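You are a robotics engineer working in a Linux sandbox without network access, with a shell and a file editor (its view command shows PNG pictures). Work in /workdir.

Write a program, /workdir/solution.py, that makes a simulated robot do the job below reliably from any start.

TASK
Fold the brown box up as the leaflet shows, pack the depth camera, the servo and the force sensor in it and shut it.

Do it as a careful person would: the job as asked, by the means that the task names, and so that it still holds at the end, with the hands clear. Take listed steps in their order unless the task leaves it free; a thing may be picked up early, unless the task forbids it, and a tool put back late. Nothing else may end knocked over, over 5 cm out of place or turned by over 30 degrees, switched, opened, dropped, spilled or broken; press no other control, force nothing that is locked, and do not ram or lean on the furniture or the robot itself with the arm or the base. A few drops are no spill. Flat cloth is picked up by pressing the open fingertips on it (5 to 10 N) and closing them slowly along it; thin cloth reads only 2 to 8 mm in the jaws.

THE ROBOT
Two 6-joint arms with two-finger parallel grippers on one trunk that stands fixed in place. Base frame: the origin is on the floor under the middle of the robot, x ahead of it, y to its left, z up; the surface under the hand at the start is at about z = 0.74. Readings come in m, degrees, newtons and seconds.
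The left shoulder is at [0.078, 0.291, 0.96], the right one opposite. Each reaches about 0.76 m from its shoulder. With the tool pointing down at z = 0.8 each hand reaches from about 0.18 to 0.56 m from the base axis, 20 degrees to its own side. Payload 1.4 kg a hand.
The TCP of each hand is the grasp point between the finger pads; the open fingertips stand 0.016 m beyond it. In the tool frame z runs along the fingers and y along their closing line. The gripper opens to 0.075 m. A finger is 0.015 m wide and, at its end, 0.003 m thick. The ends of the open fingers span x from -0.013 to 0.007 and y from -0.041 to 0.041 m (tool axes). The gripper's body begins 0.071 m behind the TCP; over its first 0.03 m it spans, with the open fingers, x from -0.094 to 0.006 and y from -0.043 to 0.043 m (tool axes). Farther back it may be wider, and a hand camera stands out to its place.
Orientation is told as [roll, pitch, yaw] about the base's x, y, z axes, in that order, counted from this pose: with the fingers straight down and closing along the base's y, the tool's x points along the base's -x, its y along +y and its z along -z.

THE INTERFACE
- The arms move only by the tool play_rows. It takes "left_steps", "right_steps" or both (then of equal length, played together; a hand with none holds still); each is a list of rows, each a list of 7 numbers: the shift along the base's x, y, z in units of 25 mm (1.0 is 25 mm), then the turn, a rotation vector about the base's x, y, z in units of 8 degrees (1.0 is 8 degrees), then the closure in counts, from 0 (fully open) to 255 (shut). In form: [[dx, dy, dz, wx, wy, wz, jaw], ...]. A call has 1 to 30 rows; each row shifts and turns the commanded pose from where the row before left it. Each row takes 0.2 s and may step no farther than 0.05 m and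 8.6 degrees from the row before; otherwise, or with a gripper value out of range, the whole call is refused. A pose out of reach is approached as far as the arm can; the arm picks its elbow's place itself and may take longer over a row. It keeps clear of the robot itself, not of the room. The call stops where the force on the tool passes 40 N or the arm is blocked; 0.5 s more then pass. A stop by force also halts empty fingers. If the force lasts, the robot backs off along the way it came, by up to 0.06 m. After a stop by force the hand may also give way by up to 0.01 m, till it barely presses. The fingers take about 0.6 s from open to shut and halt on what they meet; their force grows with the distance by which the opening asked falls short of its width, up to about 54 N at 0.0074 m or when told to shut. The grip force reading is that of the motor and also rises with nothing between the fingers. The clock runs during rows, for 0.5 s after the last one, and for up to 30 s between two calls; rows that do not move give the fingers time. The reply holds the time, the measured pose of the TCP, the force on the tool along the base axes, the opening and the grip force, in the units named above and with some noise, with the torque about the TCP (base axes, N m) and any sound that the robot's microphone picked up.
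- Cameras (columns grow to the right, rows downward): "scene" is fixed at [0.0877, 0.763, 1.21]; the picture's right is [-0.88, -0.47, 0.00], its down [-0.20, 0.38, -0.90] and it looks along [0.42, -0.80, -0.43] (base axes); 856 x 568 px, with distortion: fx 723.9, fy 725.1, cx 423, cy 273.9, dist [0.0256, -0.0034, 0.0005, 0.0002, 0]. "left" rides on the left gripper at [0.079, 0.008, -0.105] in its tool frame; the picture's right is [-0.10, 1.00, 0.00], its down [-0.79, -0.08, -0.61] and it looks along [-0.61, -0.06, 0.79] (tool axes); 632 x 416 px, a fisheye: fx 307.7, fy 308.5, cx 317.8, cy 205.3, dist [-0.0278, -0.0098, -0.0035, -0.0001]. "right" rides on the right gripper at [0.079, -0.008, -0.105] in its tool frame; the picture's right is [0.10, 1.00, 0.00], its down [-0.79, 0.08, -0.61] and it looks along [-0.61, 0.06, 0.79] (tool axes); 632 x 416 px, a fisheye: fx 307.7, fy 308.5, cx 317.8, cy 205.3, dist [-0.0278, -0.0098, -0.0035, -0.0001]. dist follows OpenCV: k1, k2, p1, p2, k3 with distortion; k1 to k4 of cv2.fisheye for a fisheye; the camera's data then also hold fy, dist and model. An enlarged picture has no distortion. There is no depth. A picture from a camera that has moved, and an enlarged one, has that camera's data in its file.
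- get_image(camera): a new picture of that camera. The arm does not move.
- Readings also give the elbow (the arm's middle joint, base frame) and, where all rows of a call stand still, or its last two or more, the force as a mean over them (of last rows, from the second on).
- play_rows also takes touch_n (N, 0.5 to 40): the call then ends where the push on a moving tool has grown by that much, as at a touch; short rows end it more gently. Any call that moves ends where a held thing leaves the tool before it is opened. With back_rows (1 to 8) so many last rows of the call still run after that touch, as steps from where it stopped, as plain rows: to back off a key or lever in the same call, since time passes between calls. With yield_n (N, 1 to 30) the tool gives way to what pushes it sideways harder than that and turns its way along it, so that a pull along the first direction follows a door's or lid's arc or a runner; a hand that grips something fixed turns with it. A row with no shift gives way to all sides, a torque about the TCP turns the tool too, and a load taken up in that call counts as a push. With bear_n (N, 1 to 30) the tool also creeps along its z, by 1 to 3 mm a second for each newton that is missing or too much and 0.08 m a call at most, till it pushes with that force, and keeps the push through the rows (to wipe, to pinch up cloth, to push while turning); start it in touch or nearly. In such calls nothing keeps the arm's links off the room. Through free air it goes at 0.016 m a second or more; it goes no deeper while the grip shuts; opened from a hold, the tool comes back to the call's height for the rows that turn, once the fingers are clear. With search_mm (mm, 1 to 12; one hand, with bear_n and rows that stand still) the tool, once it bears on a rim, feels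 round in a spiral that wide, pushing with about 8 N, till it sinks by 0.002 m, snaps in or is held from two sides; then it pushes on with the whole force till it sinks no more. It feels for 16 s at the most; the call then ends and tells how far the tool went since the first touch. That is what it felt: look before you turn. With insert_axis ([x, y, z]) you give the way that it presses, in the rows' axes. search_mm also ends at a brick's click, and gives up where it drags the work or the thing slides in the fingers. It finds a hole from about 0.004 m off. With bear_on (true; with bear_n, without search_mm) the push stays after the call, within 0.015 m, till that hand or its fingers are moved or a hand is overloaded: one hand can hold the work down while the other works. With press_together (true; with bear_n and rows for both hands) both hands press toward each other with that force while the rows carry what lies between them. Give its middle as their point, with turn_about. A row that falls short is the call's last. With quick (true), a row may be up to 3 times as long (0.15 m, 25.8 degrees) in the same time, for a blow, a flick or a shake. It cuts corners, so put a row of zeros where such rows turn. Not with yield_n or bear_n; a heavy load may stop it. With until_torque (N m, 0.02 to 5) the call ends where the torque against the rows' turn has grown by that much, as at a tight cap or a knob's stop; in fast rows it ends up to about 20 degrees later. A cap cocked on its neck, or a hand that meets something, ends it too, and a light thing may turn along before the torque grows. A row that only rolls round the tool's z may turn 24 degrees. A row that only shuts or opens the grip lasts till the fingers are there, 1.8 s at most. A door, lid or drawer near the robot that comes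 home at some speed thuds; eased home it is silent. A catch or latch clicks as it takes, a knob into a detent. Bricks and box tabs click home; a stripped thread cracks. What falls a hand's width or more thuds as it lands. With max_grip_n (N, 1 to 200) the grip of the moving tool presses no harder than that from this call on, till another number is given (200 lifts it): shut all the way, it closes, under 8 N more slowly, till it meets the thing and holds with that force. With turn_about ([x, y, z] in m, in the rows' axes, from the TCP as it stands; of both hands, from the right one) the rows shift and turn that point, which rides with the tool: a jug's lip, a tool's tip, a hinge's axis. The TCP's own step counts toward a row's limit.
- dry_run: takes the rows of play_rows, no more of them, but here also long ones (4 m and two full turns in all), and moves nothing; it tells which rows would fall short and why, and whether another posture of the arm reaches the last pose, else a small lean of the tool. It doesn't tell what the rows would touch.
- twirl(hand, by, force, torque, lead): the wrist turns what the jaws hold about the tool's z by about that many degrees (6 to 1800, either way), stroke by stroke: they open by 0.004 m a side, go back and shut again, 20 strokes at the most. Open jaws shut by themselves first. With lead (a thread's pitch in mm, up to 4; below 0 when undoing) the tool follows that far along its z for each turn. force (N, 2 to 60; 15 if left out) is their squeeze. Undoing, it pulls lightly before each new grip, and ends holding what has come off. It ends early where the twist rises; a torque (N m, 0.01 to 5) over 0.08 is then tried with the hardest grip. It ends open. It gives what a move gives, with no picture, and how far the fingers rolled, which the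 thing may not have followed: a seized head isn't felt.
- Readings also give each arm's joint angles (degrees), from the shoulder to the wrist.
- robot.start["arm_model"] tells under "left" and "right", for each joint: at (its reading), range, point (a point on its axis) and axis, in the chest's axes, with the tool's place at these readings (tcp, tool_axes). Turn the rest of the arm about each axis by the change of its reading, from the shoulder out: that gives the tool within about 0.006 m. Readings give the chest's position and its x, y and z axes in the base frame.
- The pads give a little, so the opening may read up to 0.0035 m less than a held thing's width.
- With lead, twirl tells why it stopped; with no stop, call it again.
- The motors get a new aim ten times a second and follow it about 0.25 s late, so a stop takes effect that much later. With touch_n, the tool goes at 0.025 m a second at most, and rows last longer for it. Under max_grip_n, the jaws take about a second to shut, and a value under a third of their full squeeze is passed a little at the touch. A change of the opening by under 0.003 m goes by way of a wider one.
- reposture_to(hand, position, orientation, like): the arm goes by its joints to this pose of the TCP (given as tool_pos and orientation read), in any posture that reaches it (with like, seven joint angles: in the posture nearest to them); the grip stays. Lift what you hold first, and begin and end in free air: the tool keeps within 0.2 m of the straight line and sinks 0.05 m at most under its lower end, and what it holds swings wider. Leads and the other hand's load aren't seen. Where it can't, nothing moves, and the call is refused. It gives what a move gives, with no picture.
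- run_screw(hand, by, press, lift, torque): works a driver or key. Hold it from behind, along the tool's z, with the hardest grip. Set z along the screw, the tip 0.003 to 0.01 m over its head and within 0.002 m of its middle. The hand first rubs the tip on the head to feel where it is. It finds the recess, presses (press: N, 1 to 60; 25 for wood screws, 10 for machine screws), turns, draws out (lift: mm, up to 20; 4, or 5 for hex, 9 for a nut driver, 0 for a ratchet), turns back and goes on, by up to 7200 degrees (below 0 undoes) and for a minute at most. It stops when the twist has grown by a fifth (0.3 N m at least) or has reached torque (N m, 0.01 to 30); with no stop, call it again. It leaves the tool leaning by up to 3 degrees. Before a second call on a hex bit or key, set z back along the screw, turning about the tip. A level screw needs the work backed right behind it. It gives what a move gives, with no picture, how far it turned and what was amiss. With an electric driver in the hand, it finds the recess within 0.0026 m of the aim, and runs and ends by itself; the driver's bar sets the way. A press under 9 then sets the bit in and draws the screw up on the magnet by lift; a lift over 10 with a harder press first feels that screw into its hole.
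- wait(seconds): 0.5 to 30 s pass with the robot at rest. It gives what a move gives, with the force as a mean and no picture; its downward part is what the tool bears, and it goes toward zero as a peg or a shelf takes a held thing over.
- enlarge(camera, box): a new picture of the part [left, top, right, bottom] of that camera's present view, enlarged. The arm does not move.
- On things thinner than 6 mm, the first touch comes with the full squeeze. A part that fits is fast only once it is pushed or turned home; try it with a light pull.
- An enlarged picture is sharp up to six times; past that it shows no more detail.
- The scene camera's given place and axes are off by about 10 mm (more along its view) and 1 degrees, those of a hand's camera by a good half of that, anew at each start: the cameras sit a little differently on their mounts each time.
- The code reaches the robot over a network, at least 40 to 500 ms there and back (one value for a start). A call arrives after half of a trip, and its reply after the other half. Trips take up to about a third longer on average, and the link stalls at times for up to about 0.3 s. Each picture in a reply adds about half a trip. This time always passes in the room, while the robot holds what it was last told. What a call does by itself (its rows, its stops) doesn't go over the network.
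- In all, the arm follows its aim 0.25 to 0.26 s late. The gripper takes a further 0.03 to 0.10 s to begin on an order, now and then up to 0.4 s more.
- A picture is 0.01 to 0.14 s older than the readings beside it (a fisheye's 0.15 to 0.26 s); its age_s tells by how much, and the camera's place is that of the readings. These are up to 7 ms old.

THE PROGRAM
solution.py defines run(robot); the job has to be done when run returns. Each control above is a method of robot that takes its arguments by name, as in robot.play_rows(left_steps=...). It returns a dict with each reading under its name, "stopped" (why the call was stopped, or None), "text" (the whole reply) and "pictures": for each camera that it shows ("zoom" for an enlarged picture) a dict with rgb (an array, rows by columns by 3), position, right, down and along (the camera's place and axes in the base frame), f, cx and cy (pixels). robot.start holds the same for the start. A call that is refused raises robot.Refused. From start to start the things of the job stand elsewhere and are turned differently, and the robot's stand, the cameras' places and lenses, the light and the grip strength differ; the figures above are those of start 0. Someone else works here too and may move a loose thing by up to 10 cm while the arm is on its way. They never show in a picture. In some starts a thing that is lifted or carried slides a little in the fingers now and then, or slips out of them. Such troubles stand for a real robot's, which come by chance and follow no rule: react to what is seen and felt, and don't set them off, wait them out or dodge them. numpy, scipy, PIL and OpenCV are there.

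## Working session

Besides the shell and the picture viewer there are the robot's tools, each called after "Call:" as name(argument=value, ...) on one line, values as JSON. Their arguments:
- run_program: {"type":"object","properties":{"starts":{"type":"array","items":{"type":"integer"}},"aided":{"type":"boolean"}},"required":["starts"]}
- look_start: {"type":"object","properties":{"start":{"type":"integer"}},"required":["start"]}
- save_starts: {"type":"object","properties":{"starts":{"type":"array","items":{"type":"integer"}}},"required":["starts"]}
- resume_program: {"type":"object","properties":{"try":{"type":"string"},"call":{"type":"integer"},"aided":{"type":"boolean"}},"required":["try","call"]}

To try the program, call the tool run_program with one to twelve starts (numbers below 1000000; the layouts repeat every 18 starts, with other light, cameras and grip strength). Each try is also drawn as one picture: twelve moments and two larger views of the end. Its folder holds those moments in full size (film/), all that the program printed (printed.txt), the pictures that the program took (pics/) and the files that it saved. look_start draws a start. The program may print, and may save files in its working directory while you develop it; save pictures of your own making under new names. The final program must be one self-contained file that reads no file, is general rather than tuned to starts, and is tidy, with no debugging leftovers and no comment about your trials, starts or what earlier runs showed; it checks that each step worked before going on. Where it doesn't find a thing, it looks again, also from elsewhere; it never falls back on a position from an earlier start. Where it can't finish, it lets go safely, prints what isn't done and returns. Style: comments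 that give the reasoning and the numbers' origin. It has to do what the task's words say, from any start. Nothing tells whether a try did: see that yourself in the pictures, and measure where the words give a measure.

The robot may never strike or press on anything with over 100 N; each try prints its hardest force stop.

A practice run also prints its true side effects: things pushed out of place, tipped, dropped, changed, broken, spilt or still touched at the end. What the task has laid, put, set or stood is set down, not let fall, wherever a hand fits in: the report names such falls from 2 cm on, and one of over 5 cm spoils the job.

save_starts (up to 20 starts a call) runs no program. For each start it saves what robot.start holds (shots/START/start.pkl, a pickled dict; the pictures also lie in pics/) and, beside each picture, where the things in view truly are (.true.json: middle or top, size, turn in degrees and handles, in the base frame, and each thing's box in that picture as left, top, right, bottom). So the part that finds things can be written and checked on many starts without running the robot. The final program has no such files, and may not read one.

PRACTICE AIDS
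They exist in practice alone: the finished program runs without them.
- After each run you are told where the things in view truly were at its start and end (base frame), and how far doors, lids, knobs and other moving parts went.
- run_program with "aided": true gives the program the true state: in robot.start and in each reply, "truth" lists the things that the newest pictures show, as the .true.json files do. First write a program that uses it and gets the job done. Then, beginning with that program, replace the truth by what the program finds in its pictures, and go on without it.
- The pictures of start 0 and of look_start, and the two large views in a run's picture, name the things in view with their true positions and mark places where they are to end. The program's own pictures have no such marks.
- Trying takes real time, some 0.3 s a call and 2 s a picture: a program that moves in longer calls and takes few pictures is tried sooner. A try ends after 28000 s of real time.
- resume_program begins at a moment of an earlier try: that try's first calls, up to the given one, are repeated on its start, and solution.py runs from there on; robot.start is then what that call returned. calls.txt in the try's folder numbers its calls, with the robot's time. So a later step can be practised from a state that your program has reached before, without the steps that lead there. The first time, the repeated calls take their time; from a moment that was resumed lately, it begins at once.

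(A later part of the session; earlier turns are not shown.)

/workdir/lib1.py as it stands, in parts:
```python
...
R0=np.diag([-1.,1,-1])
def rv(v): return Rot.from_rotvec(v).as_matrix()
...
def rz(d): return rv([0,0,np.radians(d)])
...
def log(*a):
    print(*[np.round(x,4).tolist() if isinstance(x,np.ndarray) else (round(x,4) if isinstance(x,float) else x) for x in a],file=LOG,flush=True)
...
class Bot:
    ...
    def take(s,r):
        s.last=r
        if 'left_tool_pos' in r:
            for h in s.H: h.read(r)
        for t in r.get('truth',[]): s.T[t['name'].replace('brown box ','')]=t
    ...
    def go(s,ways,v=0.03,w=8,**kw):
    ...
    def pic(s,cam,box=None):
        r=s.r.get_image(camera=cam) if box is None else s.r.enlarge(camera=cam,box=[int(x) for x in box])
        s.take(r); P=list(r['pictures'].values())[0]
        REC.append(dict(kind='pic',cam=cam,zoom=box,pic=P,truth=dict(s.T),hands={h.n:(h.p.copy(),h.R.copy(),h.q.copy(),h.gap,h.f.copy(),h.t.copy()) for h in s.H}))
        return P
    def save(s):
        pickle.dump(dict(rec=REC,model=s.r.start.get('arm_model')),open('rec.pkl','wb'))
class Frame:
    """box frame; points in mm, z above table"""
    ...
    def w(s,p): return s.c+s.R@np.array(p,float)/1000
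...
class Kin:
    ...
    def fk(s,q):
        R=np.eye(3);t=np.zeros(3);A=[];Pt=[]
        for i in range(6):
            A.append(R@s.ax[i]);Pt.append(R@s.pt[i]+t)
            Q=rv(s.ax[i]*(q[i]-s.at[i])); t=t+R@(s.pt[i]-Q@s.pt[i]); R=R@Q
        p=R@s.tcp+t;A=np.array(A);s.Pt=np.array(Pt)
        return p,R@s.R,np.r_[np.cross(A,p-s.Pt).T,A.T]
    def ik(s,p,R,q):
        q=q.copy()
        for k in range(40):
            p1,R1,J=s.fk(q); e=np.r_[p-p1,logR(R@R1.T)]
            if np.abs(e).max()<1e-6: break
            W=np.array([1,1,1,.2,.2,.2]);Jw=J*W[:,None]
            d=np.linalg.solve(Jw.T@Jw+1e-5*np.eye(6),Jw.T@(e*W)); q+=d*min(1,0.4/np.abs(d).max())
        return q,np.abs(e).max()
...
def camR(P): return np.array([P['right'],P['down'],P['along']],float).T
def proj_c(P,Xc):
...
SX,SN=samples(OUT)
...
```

```bash
cd /workdir; cat lib0.py; cat cam.py; cat flatfit.py; cat e5.py e6.py
```

```text
import numpy as np, time, pickle, cv2
from scipy.spatial.transform import Rotation as Rot
R0=np.diag([-1.,1,-1])
def rv(v): return Rot.from_rotvec(v).as_matrix()
def rx(d): return rv([np.radians(d),0,0])
def ry(d): return rv([0,np.radians(d),0])
def rz(d): return rv([0,0,np.radians(d)])
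def logR(R): return Rot.from_matrix(R).as_rotvec()
LOG=open('log.txt','w'); REC=[]
def log(*a):
    print(*[np.round(x,4).tolist() if isinstance(x,np.ndarray) else (round(x,4) if isinstance(x,float) else x) for x in a],file=LOG,flush=True)
class Hand:
    def __init__(s,n): s.n=n; s.jaw=0
    def read(s,r):
        n=s.n
        s.p=np.array(r[n+'_tool_pos']); s.R=Rot.from_euler('xyz',r[n+'_orientation'],degrees=True).as_matrix()@R0
        s.f=np.array(r.get(n+'_mean force',r[n+'_contact_force'])); s.t=np.array(r[n+'_ft_torque']); s.q=np.array(r[n+'_joint angles']); s.gap=r[n+'_finger_gap']
    def sync(s): s.cp=s.p.copy(); s.cR=s.R.copy()
class Bot:
    def __init__(s,robot):
        s.r=robot; s.L=Hand('left'); s.Rt=Hand('right'); s.H=[s.L,s.Rt]; s.T={}
        r=robot.start
        if 'left_tool_pos' not in r: r=robot.wait(seconds=0.5)
        s.take(r)
        for h in s.H: h.sync(); h.jaw=float(np.clip(255*(1-h.gap/0.075),0,255))
    def take(s,r):
        s.last=r
        if 'left_tool_pos' in r:
            for h in s.H: h.read(r)
        for t in r.get('truth',[]): s.T[t['name'].replace('brown box ','')]=t
    def ang(s): return ' '.join('%s=%.0f'%(''.join(w[0] for w in k.split()),t['now']) for k,t in sorted(s.T.items()) if 'now' in t and abs(t['now'])>0.5)+' box %s %s t%s'%(s.T['brown box']['centre'],s.T['brown box']['yaw'],s.T['brown box']['tilt'])
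    def rows(s,h,way,v,w):
        out=[]; p,R,j=h.cp,h.cR,h.jaw
        for W in way:
            p1=p if W[0] is None else np.array(W[0],float); R1=R if len(W)<2 or W[1] is None else W[1]; j1=j if len(W)<3 else W[2]
            d=logR(R1@R.T); n=max(1,int(np.ceil(max(np.linalg.norm(p1-p)/v,np.degrees(np.linalg.norm(d))/w)-1e-6)))
            for k in range(n): out.append(list((p1-p)/n/0.025)+list(np.degrees(d)/n/8)+[j+(j1-j)*(k+1)/n])
            p,R,j=p1,R1,j1
        h.cp,h.cR,h.jaw=p,R,j
        return [[float(x) for x in r] for r in out]
    def go(s,ways,v=0.03,w=8,**kw):
        rows={h:s.rows(h,way,v,w) for h,way in ways.items()}
        n=max(len(r) for r in rows.values())
        for h,r in rows.items(): r+= [[0,0,0,0,0,0,r[-1][6]]]*(n-len(r))
        for i in range(0,n,30):
            r=s.r.play_rows(**{h.n+'_steps':x[i:i+30] for h,x in rows.items()},**kw); s.take(r)
            if r['stopped'] or 'out of reach' in r['text']:
                log('STOP',r['stopped'])
                for h in ways: h.sync()
                break
        extra=[l for l in r['text'].split('\n') if not l.startswith(('left_','right_','clock','chest','stops so far','stopped in','left joints allow','right joints allow'))]
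        if extra: log('TEXT',extra)
        REC.append(dict(kind='move',r={k:v for k,v in r.items() if k not in('pictures','text')},cmd={h.n:(h.cp.copy(),h.cR.copy(),h.jaw) for h in s.H}))
        return r
    def pic(s,cam,box=None):
        r=s.r.get_image(camera=cam) if box is None else s.r.enlarge(camera=cam,box=[int(x) for x in box])
        s.take(r); P=list(r['pictures'].values())[0]
        REC.append(dict(kind='pic',cam=cam,zoom=box,pic=P,truth=dict(s.T),hands={h.n:(h.p.copy(),h.R.copy(),h.q.copy(),h.gap,h.f.copy(),h.t.copy()) for h in s.H}))
        return P
    def save(s):
        pickle.dump(dict(rec=REC,model=s.r.start.get('arm_model')),open('rec.pkl','wb'))
class Frame:
    """box frame; points in mm, z above table"""
    def __init__(s,b):
        t=b.T['brown box']; s.c=np.array(t['centre'][:2]+[0.74]); s.R=rz(t['yaw'])
    def w(s,p): return s.c+s.R@np.array(p,float)/1000
    def loc(s,p): return s.R.T@(p-s.c)*1000
    def ori(s,cam_az,lean_u=0,lean_v=0):
        # camera towards azimuth cam_az (box frame); hand body leans towards +u / +v by degrees
        return s.R@rv(np.radians([-lean_v,lean_u,0]))@rz(cam_az+180)@R0
    def pose(s,p,R,gap=0,side=None):
        # fingertip on the side of direction `side` (box frame), or the middle
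        y=0 if side is None else np.sign(R[:,1]@(s.R@np.array(side,float)))*gap/2000
        return (s.w(p)-R@np.array([0,y,0.016]),R,255*(1-gap/75))
    def tip(s,h,side=None):
        y=0 if side is None else np.sign(h.R[:,1]@(s.R@np.array(side,float)))*h.gap/2
        return s.loc(h.p+h.R@np.array([0,y,0.016])).round(1)
I=[0,1,3,4,5,6]
class Kin:
    def __init__(s,m,chest=(0,0,0.96)):
        s.at=np.radians(m['at'])[I]; s.lim=np.radians(m['range'])[I]; s.pt=np.array(m['point'])[I]+chest; s.ax=np.array(m['axis'])[I]; s.ax/=np.linalg.norm(s.ax,axis=1)[:,None]
        s.tcp=np.array(m['tcp'])+chest; s.R=Rot.from_matrix(np.array(m['tool_axes']).T).as_matrix()
    def fk(s,q):
        R=np.eye(3);t=np.zeros(3);A=[];Pt=[]
        for i in range(6):
            A.append(R@s.ax[i]);Pt.append(R@s.pt[i]+t)
            Q=rv(s.ax[i]*(q[i]-s.at[i])); t=t+R@(s.pt[i]-Q@s.pt[i]); R=R@Q
        p=R@s.tcp+t;A=np.array(A);s.Pt=np.array(Pt)
        return p,R@s.R,np.r_[np.cross(A,p-s.Pt).T,A.T]
    def ik(s,p,R,q):
        q=q.copy()
        for k in range(40):
            p1,R1,J=s.fk(q); e=np.r_[p-p1,logR(R@R1.T)]
            if np.abs(e).max()<1e-6: break
            W=np.array([1,1,1,.2,.2,.2]);Jw=J*W[:,None]
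            d=np.linalg.solve(Jw.T@Jw+1e-5*np.eye(6),Jw.T@(e*W)); q+=d*min(1,0.4/np.abs(d).max())
        return q,np.abs(e).max()
def down(b,h,lag=0.005,step=0.003):
    for k in range(15):
        b.go({h:[(h.cp-[0,0,step],)]})
        if h.p[2]-h.cp[2]>lag and h.f[2]>3.5: break
def down(b,h,f=4.5,step=0.002):
    for k in range(20):
        b.go({h:[(h.cp-[0,0,step],)]})
        if h.f[2]>f: break
import numpy as np, cv2
def camR(P): return np.array([P['right'],P['down'],P['along']],float).T
def proj_c(P,Xc):
    x,y,z=Xc[...,0],Xc[...,1],Xc[...,2]; f=P['f']; fy=P.get('fy',f); m=P.get('model')
    if m=='fisheye':
        r=np.hypot(x,y)+1e-12; th=np.arctan2(r,z); k=P['dist']; t2=th*th
        d=th*(1+t2*(k[0]+t2*(k[1]+t2*(k[2]+t2*k[3]))))/r
        return np.stack([f*d*x+P['cx'],fy*d*y+P['cy']],-1)
    a,b=x/z,y/z
    if m=='radial':
        k1,k2,p1,p2,k3=P['dist']; r2=a*a+b*b; d=1+r2*(k1+r2*(k2+r2*k3))
        a,b=a*d+2*p1*a*b+p2*(r2+2*a*a),b*d+p1*(r2+2*b*b)+2*p2*a*b
    return np.stack([f*a+P['cx'],fy*b+P['cy']],-1)
def proj(P,X): return proj_c(P,(X-np.array(P['position']))@camR(P))
import numpy as np, cv2
from cam import *
from scipy.spatial.transform import Rotation as Rot
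from scipy.optimize import least_squares
from scipy.ndimage import map_coordinates
half=[(0,-163.6),(33,-163.6),(34.5,-166.7),(65.5,-166.7),(67,-163.6),(85.5,-163.6),(88.6,-115),(92.6,-114.9),(94.5,-124.3),(124.4,-124.3),(134.4,-104.4),(134.4,-66.5),(136.4,-66.5),(136.4,66.5),(134.4,66.5),(134.4,98.4),(124.4,118.3),(94.5,118.3),(94,122.5),(101.8,127.3),(109.4,135.6),(117,147.7),(123.8,161.6),(123.8,221.3),(87.5,235.5),(87.5,242.8),(82,242.8),(70.5,278.8),(0,278.8)]
OUT=np.array(half+[(-u,v) for u,v in half[-2:0:-1]])/1000
def samples(poly,step=0.004):
    X=[];N=[]
    for a,b in zip(poly,np.roll(poly,-1,0)):
        L=np.linalg.norm(b-a); n=int(L/step)
        if L<0.0095: continue
        for k in range(n): X.append(a+(b-a)*(k+.5)/n); N.append(np.array([b[1]-a[1],a[0]-b[0]])/L)
    return np.array(X),np.array(N)
SX,SN=samples(OUT)
for s in (1,-1):
    p=np.array([(32,-64.9),(32,-60),(68.5,-60),(68.5,-64.9)])/1000*[s,1]
    x,n=samples(p[::s],0.002); SX=np.r_[SX,x];SN=np.r_[SN,n]
def fit(P,c,yaw,draw=None):
    U=np.array([[np.cos(yaw),np.sin(yaw),0],[-np.sin(yaw),np.cos(yaw),0]])
    X=SX@U+[c[0],c[1],0.743]; N=SN@U
    im=cv2.GaussianBlur(P['rgb'].astype(np.float32),(0,0),0.7); ch=(im[...,0]-im[...,2])/(im.sum(2)+30); g=im[...,2]
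    Rc=camR(P); pc=np.array(P['position']); x=np.zeros(6)
    def pr(x,X): return proj_c(P,(X-pc-x[:3])@(Rot.from_rotvec(x[3:]).as_matrix()@Rc))
    for rad in (30,25,15,10,6,4,3,3):
        p=pr(x,X); t=pr(x,X+np.cross([0,0,1],N)*1e-3)-p; n=np.c_[t[:,1],-t[:,0]]; n/=np.linalg.norm(n,axis=1)[:,None]; n*=np.sign(((pr(x,X+N*1e-3)-p)*n).sum(1))[:,None]
        s=np.arange(-rad-2,rad+2.1,0.5); q=p[:,None]+n[:,None]*s[None,:,None]
        C=map_coordinates(ch,[q[...,1],q[...,0]],order=1); G=map_coordinates(g,[q[...,1],q[...,0]],order=1)
        d=(C[:,:-4]-C[:,4:])*(G[:,4:]>G[:,:-4]*1.05); k=d.argmax(1); ok=d.max(1)>0.04
        w=np.clip(G[:,3:-1]-G[:,1:-3],0,None)**2*(np.abs(np.arange(d.shape[1])[None]-k[:,None])<=3)+1e-9
        so=(w*s[2:-2]).sum(1)/w.sum(1) if rad<7 else s[k+2]
        tgt=(p+n*so[:,None])[ok]
        f=lambda x:np.r_[((pr(x,X[ok])-tgt)*n[ok]).sum(1),x[:3]/0.02,x[3:]/0.1]
        x=least_squares(f,x,loss='cauchy',f_scale=max(rad/4,0.7),x_scale=[.01]*3+[.05]*3).x
    if draw is not None:
        o=P['rgb'].copy()
        for a in pr(x,X): cv2.circle(o,(int(a[0]*4),int(a[1]*4)),2,(0,255,0),-1,shift=2)
        for a in pr(x*0,X): cv2.circle(o,(int(a[0]*4),int(a[1]*4)),2,(255,0,0),-1,shift=2)
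        cv2.imwrite(draw,o[...,::-1])
    return x,ok.sum(),np.median(np.abs(f(x)[:-6]))
if __name__=='__main__':
    import pickle
    D=pickle.load(open('runs/004_start2/rec.pkl','rb'))
    pics=[r for r in D['rec'] if r['kind']=='pic'][7:]
    np.set_printoptions(precision=1,suppress=True,linewidth=200)
    for i,r in enumerate(pics):
        P=r['pic']; x,n,e=fit(P,[0.456,0.055],np.radians(-166.1),f'v/f{i:02d}.png')
        p,R,q=r['hands'][r['cam']][:3]; pc=np.array(P['position'])
        dt=x[:3]+Rot.from_rotvec(x[3:]).as_matrix()@(p-pc)-(p-pc)
        print(r['cam'][0],n,'%.2f'%e,'dcam',x[:3]*1000,'drot',np.degrees(x[3:]),'tool',R.T@np.degrees(x[3:]),'dtcp',dt*1000,q[[0,1,3,4,5,6]].round())
def run(robot):
    b=Bot(robot); L,R=b.L,b.Rt; F=Frame(b)
    U=[1,0,0]; N=[-1,0,0]
    def st(t): log(t,F.tip(R,U),F.tip(R,N),(F.R.T@R.f).round(1),(F.R.T@R.t).round(2)[1],b.last['right_finger_force'],b.ang())
    o=F.ori(90,6,0)
    b.go({R:[F.pose([145,0,50],o,75,U)]}); b.take(robot.wait(seconds=0.5))
    P=b.pic('right'); x,n,e=fit(P,F.c,np.radians(-155.6)); er=F.R.T@np.degrees(x[3:]); log(er,e)
    O=lambda a:F.ori(90-er[2],a-er[1],er[0])
    o=O(6)
    b.go({R:[F.pose([145,0,5],o,75,U)]})
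    down(b,R,4,0.001); st('touch')
    b.go({R:[(R.cp+F.R@[-0.02,0,0.001],)]},v=0.004); st('slide')
    t=F.tip(R,U); z0=t[2]; u0=t[0]
    b.go({R:[F.pose([u0-3,0,z0-2],o,75,U)]}); st('press')
    for a,g in ((5,74),(4,73),(3,72),(2,71),(1,70)):
        b.go({R:[F.pose([u0-3,0,z0-2],O(a),g,U)]}); st(a)
    ui=u0-72
    for a,g in ((-1,68),(-4,66),(-10,63),(-20,59),(-30,54),(-38,50)):
        b.go({R:[F.pose([ui+(70-g)*0.7,0,z0],O(a),g,N)]},w=3); st(a)
    b.pic('right')
    b.go({R:[F.pose([ui,0,z0+10],O(-30),75,N)]}); st('off')
    for k in range(2):
        if b.T['right side']['now']<8: break
        F=Frame(b)
        b.go({R:[F.pose([68,0,z0+20],O(0),75,N),F.pose([68,0,z0+1],O(0),75,N)]},v=0.008); st('down')
        D=24+45*np.cos(np.radians(b.T['right side']['now']))
        for a,g in ((0,D-4),(-10,D-9),(-20,D-15),(-30,D-21),(-38,D-27)):
            b.go({R:[F.pose([68+(D-g)*0.6,0,z0],O(a),g,N)]},w=3); st(a)
        b.go({R:[F.pose([68,0,z0+10],O(-20),75,N)]}); st('off')
    b.pic('right')
    b.save()
def run(robot):
    b=Bot(robot); L,R=b.L,b.Rt; F=Frame(b)
    U=[1,0,0]; N=[-1,0,0]
    def st(t): log(t,F.tip(R,U),F.tip(R,N),(F.R.T@R.f).round(1),(F.R.T@R.t).round(2)[1],b.last['right_finger_force'],b.ang())
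    def roll(a,g1,n,side,du=0,**kw):
        w=F.R@[0,a/n/8,0]; d=F.R@[du/n/25,0,0]
        rows=[[*map(float,d),*map(float,w),255*(1-g1/75)] for k in range(n)]
        r=robot.play_rows(right_steps=rows,turn_about=[float(x) for x in F.w(F.tip(R,side))-R.p],**kw); b.take(r); R.jaw=rows[-1][6]; st((a,g1,r['stopped']))
    O=lambda a:F.ori(90-2,a-2.3,0)
    for g,grip,n in ((75,12,6),(52,12,6),(52,18,12)):
        if g<75:
            F=Frame(b)
            b.go({R:[F.pose([145,0,20],O(7),g,U),F.pose([145,0,3],O(7),g,U)]})
            down(b,R,4,0.001)
            b.go({R:[(R.cp+F.R@[-0.022,0,0.001],)]},v=0.004); st('slide')
        roll(0,g,5,U,du=-3,bear_n=grip+6,bear_on=True)
        roll(-2.5,g,3,U,bear_n=grip+6,bear_on=True)
        roll(0,0,1,N,max_grip_n=grip)
        roll(-8,0,n//3,N,bear_n=grip+6,bear_on=True)
        roll(-22,0,n,N,bear_n=grip+6,bear_on=True)
        R.sync()
        b.go({R:[F.pose([68,0,25],O(-20),75,N)]}); st('off')
        if b.T['right side']['now']>5: break
    b.pic('scene',[380,250,560,370])
```

View /workdir/start0/pics/000_scene.png

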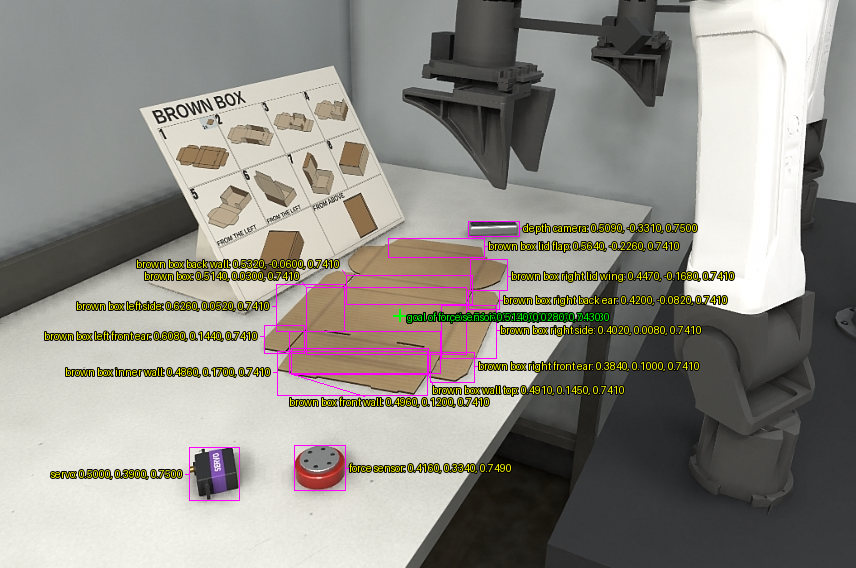

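```bash
cd /workdir; ls v runs runs/014_start6 shots/6 shots/6/pics; cat runs/012_start6/calls.txt | head -20; python3 -c "
import json
t=json.load(open('shots/6/pics/000_scene.true.json'))
for x in (t if isinstance(t,list) else t['things']): print(x)
" | cut -c1-420
```

```text
runs:
002_start2
003_start16
004_start2
005_start6
006_start6
007_start6
008_start6
009_start6
010_start6
011_start10
012_start6
013_start6
014_start6

runs/014_start6:
calls.txt
film
film.png
log.txt
pics
printed.txt
solution.py

shots/6:
pics
start.pkl

shots/6/pics:
000_left.json
000_left.png
000_left.true.json
000_right.json
000_right.png
000_right.true.json
000_scene.json
000_scene.png
000_scene.true.json

v:
a.jpg
f00.png
f01.png
f02.png
f03.png
f04.png
f05.png
f06.png
f07.png
f08.png
f09.png
f10.png
f11.png
f12.png
f13.png
f14.png
f15.png
f16.png
f17.png
f18.png
f19.png
f20.png
f21.png
f22.png
f23.png
leaf.jpg
ortho.png
starts0.jpg
starts1.jpg
1 3.7 s play_rows
2 4.9 s wait
3 5.2 s get_image
4 6.6 s play_rows
5 7.5 s play_rows
6 8.5 s play_rows
7 9.5 s play_rows
8 10.4 s play_rows
9 11.4 s play_rows
10 12.4 s play_rows
11 13.3 s play_rows
12 15.3 s play_rows
13 16.3 s play_rows
14 17.3 s play_rows
15 18.2 s play_rows
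16 19.7 s play_rows
17 20.7 s play_rows
18 21.7 s play_rows
19 22.7 s play_rows
20 24.1 s play_rows
{'name': 'brown box', 'centre': [0.382, -0.057, 0.741], 'size': [0.183, 0.138, 0.003], 'yaw': -156.0, 'tilt': 0, 'foot_top_z': [0.74, 0.743], 'box': [272, 309, 430, 357]}
{'name': 'depth camera', 'centre': [0.273, -0.378, 0.75], 'size': [0.088, 0.026, 0.019], 'yaw': -25.0, 'tilt': 0, 'foot_top_z': [0.74, 0.759], 'box': [446, 257, 498, 277]}
{'name': 'brown box inside', 'top': [0.382, -0.059, 0.743], 'size': [0.156, 0.101], 'yaw': -156.0}
{'name': 'servo', 'centre': [0.338, 0.31, 0.75], 'size': [0.054, 0.042, 0.02], 'yaw': -15.0, 'tilt': 0, 'foot_top_z': [0.74, 0.76], 'box': [225, 448, 295, 499]}
{'name': 'force sensor', 'centre': [0.208, 0.145, 0.749], 'size': [0.048, 0.048, 0.019], 'yaw': -21.0, 'tilt': 0, 'foot_top_z': [0.74, 0.759], 'box': [431, 385, 468, 422]}
{'name': 'brown box right back ear', 'centre': [0.316, -0.188, 0.741], 'handles': [[0.327, -0.203, 0.741]], 'moves': 'turns', 'axis': [-0.91, -0.41, 0.0], 'pivot': [0.304, -0.165, 0.741], 'now': 0.0, 'shut_open': [90.0, 0.0], 'box': [404, 297, 439, 309]}
{'name': 'brown box right lid wing', 'centre': [0.362, -0.265, 0.741], 'handles': [[0.355, -0.28, 0.741]], 'moves': 'turns', 'axis': [-0.41, 0.91, 0.0], 'pivot': [0.376, -0.256, 0.741], 'now': 0.0, 'shut_open': [90.0, 0.0], 'box': [386, 278, 418, 300]}
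{'name': 'brown box back wall', 'centre': [0.42, -0.141, 0.741], 'moves': 'turns', 'axis': [-0.91, -0.41, 0.0], 'pivot': [0.41, -0.12, 0.741], 'now': -0.0, 'shut_open': [90.0, 0.0], 'box': [271, 299, 408, 319]}
{'name': 'brown box right side', 'centre': [0.278, -0.105, 0.741], 'moves': 'turns', 'axis': [-0.41, 0.91, 0.0], 'pivot': [0.298, -0.095, 0.741], 'now': 0.0, 'shut_open': [90.0, 0.0], 'box': [409, 308, 466, 343]}
{'name': 'brown box lid', 'centre': [0.455, -0.22, 0.741], 'moves': 'turns', 'axis': [-0.91, -0.41, 0.0], 'pivot': [0.429, -0.161, 0.741], 'now': -0.0, 'shut_open': [90.0, 0.0], 'box': [272, 277, 399, 309]}
{'name': 'brown box inner wall', 'centre': [0.323, 0.073, 0.741], 'handles': [[0.317, 0.086, 0.741]], 'moves': 'turns', 'axis': [0.91, 0.41, 0.0], 'pivot': [0.332, 0.053, 0.741], 'now': 0.0, 'shut_open': [90.0, 0.0], 'box': [279, 358, 444, 390]}
{'name': 'brown box lid flap', 'centre': [0.489, -0.295, 0.741], 'handles': [[0.494, -0.304, 0.741]], 'moves': 'turns', 'axis': [-0.91, -0.41, 0.0], 'pivot': [0.482, -0.278, 0.741], 'now': 0.0, 'shut_open': [90.0, 0.0], 'box': [275, 272, 380, 285]}
{'name': 'brown box wall top', 'centre': [0.333, 0.05, 0.741], 'moves': 'turns', 'axis': [0.91, 0.41, 0.0], 'pivot': [0.335, 0.046, 0.741], 'now': -0.0, 'shut_open': [90.0, 0.0], 'box': [279, 356, 438, 372]}
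{'name': 'brown box front wall', 'centre': [0.344, 0.026, 0.741], 'moves': 'turns', 'axis': [0.91, 0.41, 0.0], 'pivot': [0.353, 0.005, 0.741], 'now': -0.0, 'shut_open': [90.0, 0.0], 'box': [274, 343, 440, 372]}
{'name': 'brown box right front ear', 'centre': [0.239, -0.019, 0.741], 'handles': [[0.234, 0.003, 0.741]], 'moves': 'turns', 'axis': [0.91, 0.41, 0.0], 'pivot': [0.25, -0.045, 0.741], 'now': -0.0, 'shut_open': [90.0, 0.0], 'box': [433, 339, 472, 361]}
{'name': 'brown box left back ear', 'centre': [0.523, -0.094, 0.741], 'handles': [[0.523, -0.115, 0.741]], 'moves': 'turns', 'axis': [-0.91, -0.41, 0.0], 'pivot': [0.513, -0.07, 0.741], 'now': 0.0, 'shut_open': [90.0, 0.0], 'box': [239, 309, 270, 323]}
```

View /workdir/v/leaf.jpg

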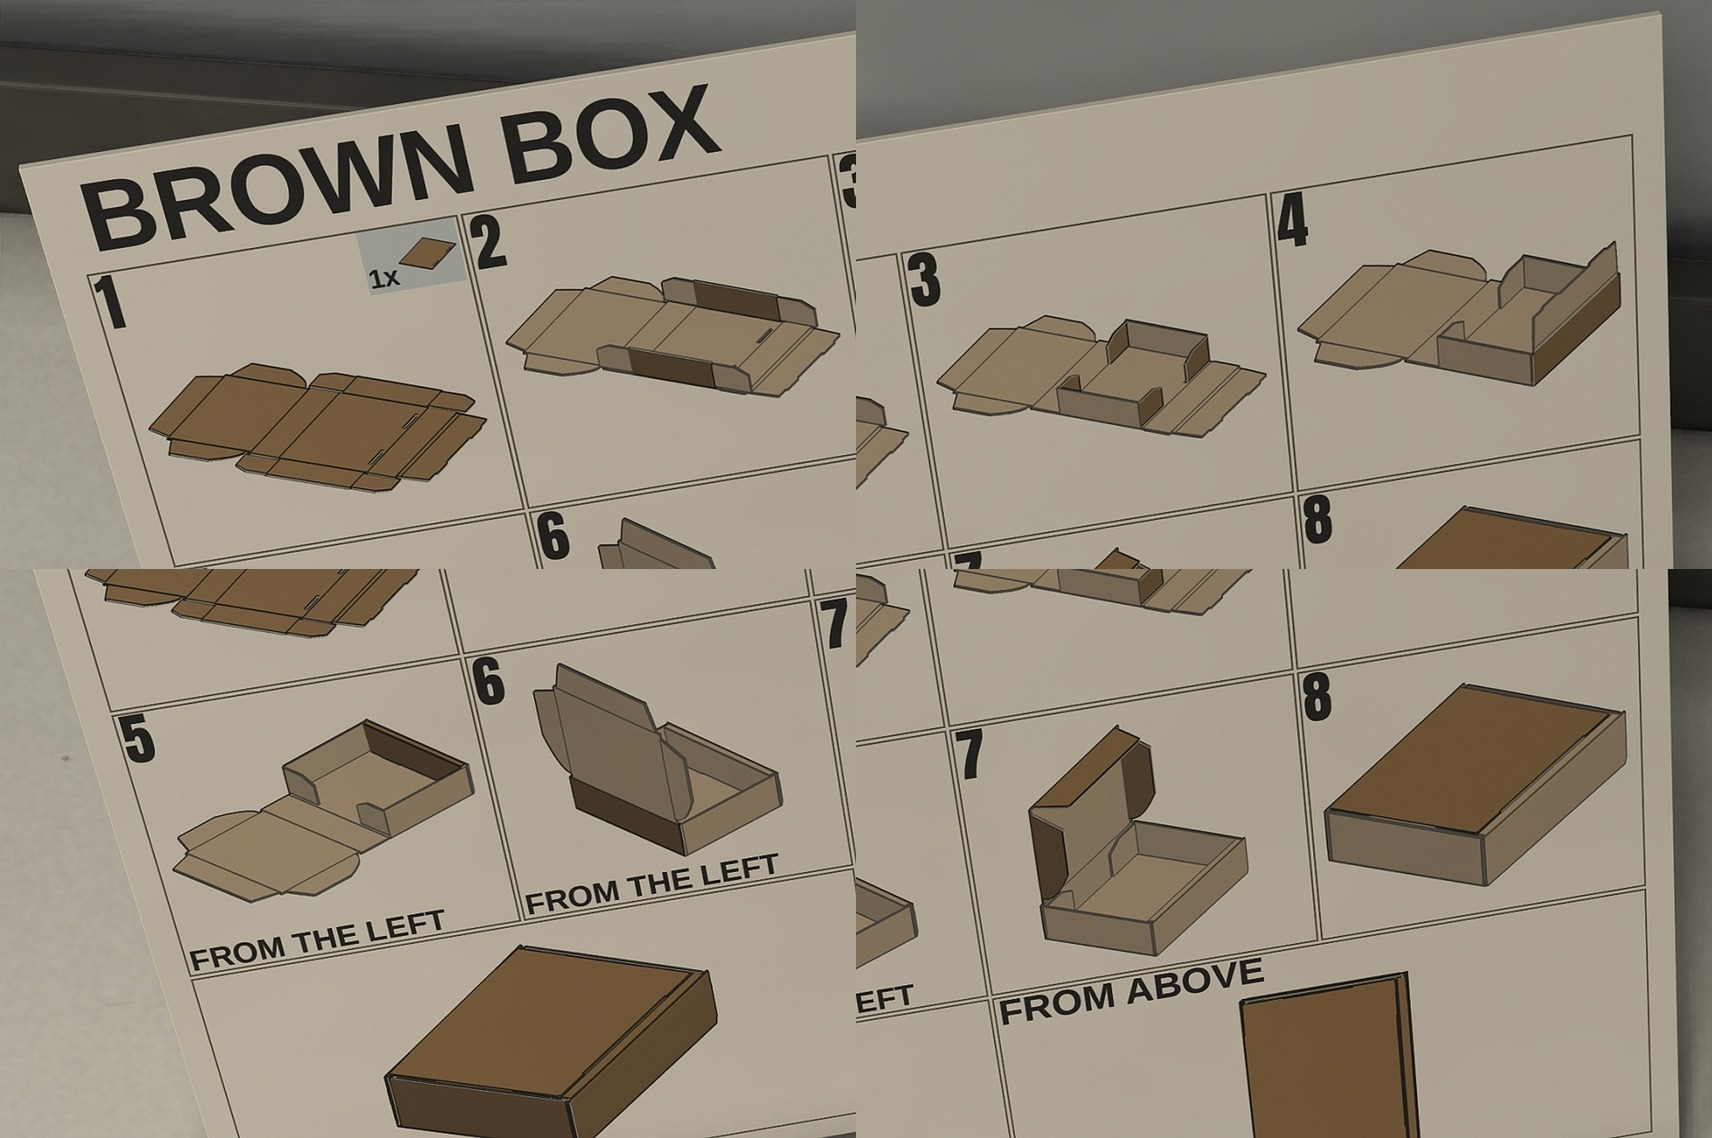

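```bash
cd /workdir; cat runs/014_start6/log.txt; cat runs/014_start6/calls.txt | tail -12; ls runs/014_start6/pics runs/014_start6/film
```

```text
(0, 75, None) [138.3, 1.5, 0.3] [63.3, 4.9, 1.7] [4.0, -1.9, 18.8] -0.62 0.0  box [0.385, -0.057, 0.742] -156.0 t0
(-2.5, 75, None) [137.3, 2.2, 0.8] [62.4, 6.0, -0.5] [10.1, -3.3, 19.2] 0.84 0.0  box [0.386, -0.057, 0.741] -156.0 t0
(0, 0, None) [135.9, 2.3, 0.7] [61.9, 6.2, -0.6] [9.2, -3.2, 19.0] 0.7 13.4  box [0.387, -0.057, 0.741] -156.0 t0
(-8, 0, None) [127.7, 3.0, 9.7] [56.7, 7.1, 0.8] [6.4, -3.0, 18.1] 0.88 8.2 lfe=1 rs=10 box [0.395, -0.055, 0.741] -157.0 t0
(-22, 0, None) [111.7, 3.5, 36.0] [59.1, 7.1, 6.7] [-2.9, -3.4, 20.5] 0.78 0.0 lfe=1 rs=14 box [0.395, -0.056, 0.741] -157.0 t0
off [135.5, -4.6, 36.7] [66.0, -4.2, 8.3] [-4.1, -1.9, -1.6] -0.05 0.1 lfe=1 rs=14 box [0.39, -0.057, 0.741] -156.0 t0
8 10.4 s play_rows
9 11.4 s play_rows
10 12.4 s play_rows
11 13.3 s play_rows
12 15.3 s play_rows
13 17.1 s play_rows
14 18.4 s play_rows
15 24.2 s play_rows
16 25.9 s play_rows
17 27.9 s play_rows
18 29.4 s play_rows
19 29.6 s enlarge
runs/014_start6/film:
00_13s.png
01_13s.png
02_18s.png
03_18s.png
04_18s.png
05_24s.png
06_24s.png
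07_29s.png
08_29s.png
09_29s.png
10_30s.png
11_30s.png

runs/014_start6/pics:
026_zoom.json
026_zoom.png
```

```bash
cd /workdir; cat kin.py | tail -12; python3 flatfit.py; python3 -c "
import pickle
for s in (0,6):
  d=pickle.load(open(f'shots/{s}/start.pkl','rb')); print(d.keys()); print(d['arm_model']['left']); print({k:v for k,v in d['pictures']['left'].items() if k!='rgb'})
"
```

```text
        p=R@s.tcp+t;A=np.array(A);s.Pt=np.array(Pt)
        return p,R@s.R,np.r_[np.cross(A,p-s.Pt).T,A.T]
    def ik(s,p,R,q):
        q=q.copy()
        for k in range(40):
            p1,R1,J=s.fk(q); e=np.r_[p-p1,logR(R@R1.T)]
            if np.abs(e).max()<1e-6: break
            W=np.array([1,1,1,.2,.2,.2]);Jw=J*W[:,None]
            d=np.linalg.solve(Jw.T@Jw+1e-5*np.eye(6),Jw.T@(e*W)); q+=d*min(1,0.4/np.abs(d).max())
        return q,np.abs(e).max()
M=pickle.load(open('/workdir/shots/0/start.pkl','rb'))['arm_model']
K={n:Kin(M[n]) for n in M}
l 334 0.15 dcam [10.6  7.7 -2.1] drot [-2.   0.7  2.2] tool [ 2.   0.7 -2.2] dtcp [ 9.6  7.1 -2.7] [35. 33. 72. 74. 90. 34.]
l 285 0.21 dcam [ 6.4 -0.6  2.9] drot [-1.5  1.5  3. ] tool [ 1.5  1.5 -3. ] dtcp [4.  0.6 1.2] [32. 46. 67. 68. 90. 33.]
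l 221 0.18 dcam [5.  0.3 6. ] drot [-1.8  1.3  3. ] tool [ 1.8  1.3 -3. ] dtcp [3.  1.  4.5] [29. 63. 51. 66. 90. 30.]
l 202 0.14 dcam [ 2.6 -7.5 -3.9] drot [-2.3  0.7  6.5] tool [ 2.2 -1.1 -6.5] dtcp [ 8.  -5.5 -2.2] [ 33.  66.  47.  67.  90. -10.]
l 169 0.17 dcam [-9.9  0.5 -8.1] drot [-1.3  2.3  6.6] tool [ 2.4 -1.3 -6.6] dtcp [-4.9 -2.5 -6.1] [ 36.  60.  60.  62.  90. -52.]
l 159 0.14 dcam [-3.4 -3.5 -9.1] drot [-2.6  0.1  2.9] tool [ 0.1 -2.6 -3. ] dtcp [ 0.6 -8.4 -5.3] [ 33.  78.  21.  80.  90. -56.]
l 181 0.17 dcam [ 1.2 -1.5 -6.9] drot [-0.6  2.4  2.4] tool [ 2.5 -0.7 -2.3] dtcp [-0.  -3.1 -5.6] [ 49.  35. 104.  43.  90. -42.]
l 243 0.17 dcam [-7.9 -0.9 -0.1] drot [-0.3  2.3  3.2] tool [ 0.8 -0.2 -3.9] dtcp [-4.  -1.5  0.6] [ 32.  37. 100.  30.  70. -55.]
l 176 0.12 dcam [  0.7  -6.  -10.8] drot [-3.7 -1.8  3.9] tool [-2.  -4.9 -2.1] dtcp [  9.6 -14.5  -6.1] [ 34.  70.  40.  85.  75. -57.]
l 212 0.23 dcam [-1.3  0.6 -9.6] drot [-1.2  6.4  1.5] tool [ 6.4 -0.6 -2. ] dtcp [-10.3  -0.7 -11. ] [ 46.  35. 110.  17. 106. -48.]
l 186 0.22 dcam [ 5.6 13.7 -4.5] drot [-0.7  0.  -0.8] tool [0.5 0.5 0.8] dtcp [ 6.3 11.5 -5.2] [30. 46. 82. 53. 93. 73.]
l 249 0.27 dcam [12.6 -3.5 -1.8] drot [-1.8  1.   6.3] tool [ 1.6  1.3 -6.3] dtcp [10.8  2.3 -3.2] [33. 50. 77. 52. 93. 34.]
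r 344 0.15 dcam [ 7.4 -0.1 -4.4] drot [-1.5  0.3  0.3] tool [ 1.5  0.3 -0.3] dtcp [ 6.8 -2.3 -5.1] [45. 50. 42. 87. 90. 44.]
r 307 0.15 dcam [ 1.5 -1.4  0.9] drot [-2.3  1.  -0.1] tool [2.3 1.  0.1] dtcp [-0.4 -5.8 -0.8] [41. 63. 37. 80. 90. 42.]
r 261 0.21 dcam [ 4.6 -1.3 -7.9] drot [-2.2  1.  -0.2] tool [2.2 1.  0.2] dtcp [ 2.8 -5.7 -9.5] [39. 76. 19. 84. 90. 40.]
r 256 0.21 dcam [ 5.2 -1.5 -3.3] drot [-2.1  0.7 -1.2] tool [2.1 0.8 1.2] dtcp [ 4.2 -6.9 -4.7] [39. 77. 17. 85. 90. 37.]
r 246 0.17 dcam [ 5.8 -3.1 -2.8] drot [-2.   0.4 -0.6] tool [1.9 0.8 0.6] dtcp [ 5.3 -7.5 -4.1] [40. 78. 15. 86. 90. 29.]
r 246 0.17 dcam [ 5.6 -4.  -3.5] drot [-2.2  0.8 -0.3] tool [2.1 1.2 0.3] dtcp [ 4.3 -8.5 -5.4] [40. 78. 15. 86. 90. 29.]
r 173 0.16 dcam [ 13.1 -10.2  -1.8] drot [-2.6  0.5  1.3] tool [ 2.4  1.1 -1.3] dtcp [ 11.6 -13.2  -3.5] [58. 35. 97. 48. 90. 46.]
r 305 0.20 dcam [ 3.9 -2.1 -0.3] drot [-4.7  0.8 -1.1] tool [4.6 1.1 1.3] dtcp [  3.8 -10.8  -6.1] [ 41.  34. 102.  27.  73.  34.]
r 253 0.22 dcam [ 7.8 -2.1 -6.3] drot [-1.9  0.2 -0. ] tool [1.7 0.5 0.8] dtcp [ 7.3 -6.2 -7.3] [42. 70. 39. 87. 73. 29.]
r 285 0.18 dcam [ 5.5 -8.3  2.4] drot [-2.9  3.8  0.4] tool [ 1.6  4.3 -1.5] dtcp [  0.8 -11.   -5.9] [ 55.  33. 101.  32. 109.  40.]
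r 281 0.21 dcam [ 2.  -8.7 -6.3] drot [-1.9  0.7  1.1] tool [ 1.1 -1.2 -1.6] dtcp [  2.6 -10.1  -4.4] [ 52.  36.  94.  49. 105. 117.]
r 295 0.19 dcam [ 8.  -0.5 -4.6] drot [-2.3  0.9 -3.1] tool [ 3.1 -0.4  2.4] dtcp [ 5.5 -9.2 -5. ] [ 49.  35.  99.  36. 100.  71.]
dict_keys(['stopped', 'text', 'clock', 'left_tool_pos', 'left_orientation', 'left_contact_force', 'left_ft_torque', 'left_finger_gap', 'left_finger_force', 'left_joint angles', 'left_elbow', 'right_tool_pos', 'right_orientation', 'right_contact_force', 'right_ft_torque', 'right_finger_gap', 'right_finger_force', 'right_joint angles', 'right_elbow', 'chest position', 'chest axes', 'pictures', 'arm_model'])
{'at': [26.96, 9.48, 0.0, 83.87, 86.24, 90.39, 26.41], 'range': [[-148.0, 173.0], [-88.0, 118.0], [0.0, 0.0], [2.0, 175.0], [-88.0, 88.0], [2.0, 178.0], [-118.0, 118.0]], 'point': [[0.06, 0.3, -0.0409], [0.0778, 0.2909, 0.0], [0.0778, 0.2909, 0.0], [0.1166, 0.2712, 0.2604], [0.3377, 0.1587, 0.306], [0.3734, 0.1406, 0.2322], [0.3385, 0.1586, 0.1967]], 'axis': [[0.0, 0.0, -1.0], [0.4534, 0.8913, 0.0], [0.0, 0.0, 0.0], [0.4534, 0.8913, 0.0], [0.4534, 0.8913, 0.0], [0.8913, -0.4533, 0.0071], [-0.0094, -0.0028, 1.0]], 'slides': [False, False, False, False, False, False, False], 'tcp': [0.2958, 0.1594, 0.0652], 'tool_axes': [[-0.9999, 0.0096, -0.0094], [0.0096, 1.0, 0.0029], [0.0094, 0.0028, -1.0]]}
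{'position': array([0.2155, 0.1678, 1.13  ]), 'right': array([0.1065, 0.9943, 0.0033]), 'down': array([ 0.7799, -0.0856,  0.62  ]), 'along': array([ 0.6167, -0.0636, -0.7846]), 'f': 307.7, 'cx': 317.8, 'cy': 205.3, 'fy': 308.5, 'dist': array([-0.0278, -0.0098, -0.0035, -0.0001]), 'model': 'fisheye', 'age_s': 0.192}
dict_keys(['stopped', 'text', 'clock', 'left_tool_pos', 'left_orientation', 'left_contact_force', 'left_ft_torque', 'left_finger_gap', 'left_finger_force', 'left_joint angles', 'left_elbow', 'right_tool_pos', 'right_orientation', 'right_contact_force', 'right_ft_torque', 'right_finger_gap', 'right_finger_force', 'right_joint angles', 'right_elbow', 'chest position', 'chest axes', 'pictures', 'arm_model'])
{'at': [42.8, 14.97, 0.0, 80.32, 84.35, 89.59, 42.21], 'range': [[-148.0, 173.0], [-88.0, 118.0], [0.0, 0.0], [2.0, 175.0], [-88.0, 88.0], [2.0, 178.0], [-118.0, 118.0]], 'point': [[0.06, 0.3, -0.0409], [0.0747, 0.2864, 0.0], [0.0747, 0.2864, 0.0], [0.1247, 0.24, 0.255], [0.3078, 0.0705, 0.2922], [0.3371, 0.0434, 0.2184], [0.3081, 0.0699, 0.1829]], 'axis': [[0.0, 0.0, -1.0], [0.6795, 0.7337, 0.0], [0.0, 0.0, 0.0], [0.6795, 0.7337, 0.0], [0.6795, 0.7337, 0.0], [0.7337, -0.6795, 0.0062], [0.0003, 0.0095, 1.0]], 'slides': [False, False, False, False, False, False, False], 'tcp': [0.2641, 0.0691, 0.0519], 'tool_axes': [[-0.9999, 0.0104, 0.0002], [0.0104, 0.9999, -0.0095], [-0.0003, -0.0095, -1.0]]}
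{'position': array([0.1849, 0.0786, 1.1171]), 'right': array([ 0.1078,  0.9941, -0.0088]), 'down': array([ 0.7862, -0.0798,  0.6128]), 'along': array([ 0.6085, -0.073 , -0.7902]), 'f': 307.7, 'cx': 317.8, 'cy': 205.3, 'fy': 308.5, 'dist': array([-0.0278, -0.0098, -0.0035, -0.0001]), 'model': 'fisheye', 'age_s': 0.225}
```

```bash
cd /workdir; cat > e7.py <<'EOF'
def run(robot):
    b=Bot(robot); F=Frame(b); rng=np.random.default_rng(1)
    ch=np.array(robot.start['chest position'])
    K={h:Kin(robot.start['arm_model'][h.n],ch) for h in b.H}
    def jmove(h,q1):
        q0=K[h].ik(h.cp,h.cR,np.radians(h.q[I]))[0]; way=[]
        n=int(np.abs(q1-q0).max()/0.1)+2
        for k in range(1,n+1):
            p,R,_=K[h].fk(q0+(q1-q0)*k/n); p[2]=max(p[2],0.80); way.append((p,R,0))
        b.go({h:way},v=0.045,w=8.5)
    park={b.L:np.radians([-20,10,84,86,90,0]),b.Rt:np.radians([20,10,84,86,90,0])}
    park={h:K[h].ik(np.array([0.28,0.42 if h is b.L else -0.42,1.0]),R0,np.radians(h.q[I]))[0] for h in b.H}
    for h in b.H: jmove(h,park[h])
    X=np.array([F.w([*(x*1000),3]) for x in SX])
    for h in b.H:
        P0=robot.start['pictures'][h.n]; r=robot.start
        Rs=Rot.from_euler('xyz',r[h.n+'_orientation'],degrees=True).as_matrix()@R0
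        cR=Rs.T@camR(P0); cp=Rs.T@(P0['position']-np.array(r[h.n+'_tool_pos']))
        Q=[]
        for k in range(3000):
            p=np.array([rng.uniform(0.22,F.c[0]+0.06),F.c[1]+rng.uniform(-0.3,0.3),rng.uniform(0.81,0.93)])
            l=np.radians(rng.uniform(0,55)); a=rng.uniform(0,6.28)
            R=rv([l*np.cos(a),l*np.sin(a),0])@rz(rng.uniform(-180,180))@R0
            c=p+R@cp
            if R[0,2]<-0.2 or c[2]<0.86 or (p-0.2*R[:,2])[0]<0.2 or c[0]<0.18 or c[0]>F.c[0]+0.08: continue
            Xc=(X-c)@(R@cR); px=proj_c(P0,Xc); ok=(Xc[:,2]>0.03)&(px[:,0]>10)&(px[:,0]<620)&(px[:,1]>10)&(px[:,1]<260)
            if ok.sum()<200: continue
            q,e=K[h].ik(p,R,park[h])
            if e>1e-4 or (q<K[h].lim[:,0]+0.06).any() or (q>K[h].lim[:,1]-0.06).any() or q[2]<0.25: continue
            Q.append(q)
            if len(Q)==20: break
        q=park[h]
        while Q:
            i=int(np.argmin([np.abs(x-q).sum() for x in Q])); q=Q.pop(i)
            jmove(h,q); p0=h.p.copy(); b.take(robot.wait(seconds=0.5)); p1=h.p.copy(); b.pic(h.n); log(h.n,(p1-p0)*1000,(h.p-p1)*1000,(h.p-h.cp)*1000,np.degrees(np.radians(h.q[I])-q))
        jmove(h,park[h])
    b.pic('scene')
    b.save()
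EOF
cat lib1.py e7.py > solution.py
```

```text
(no output)
```

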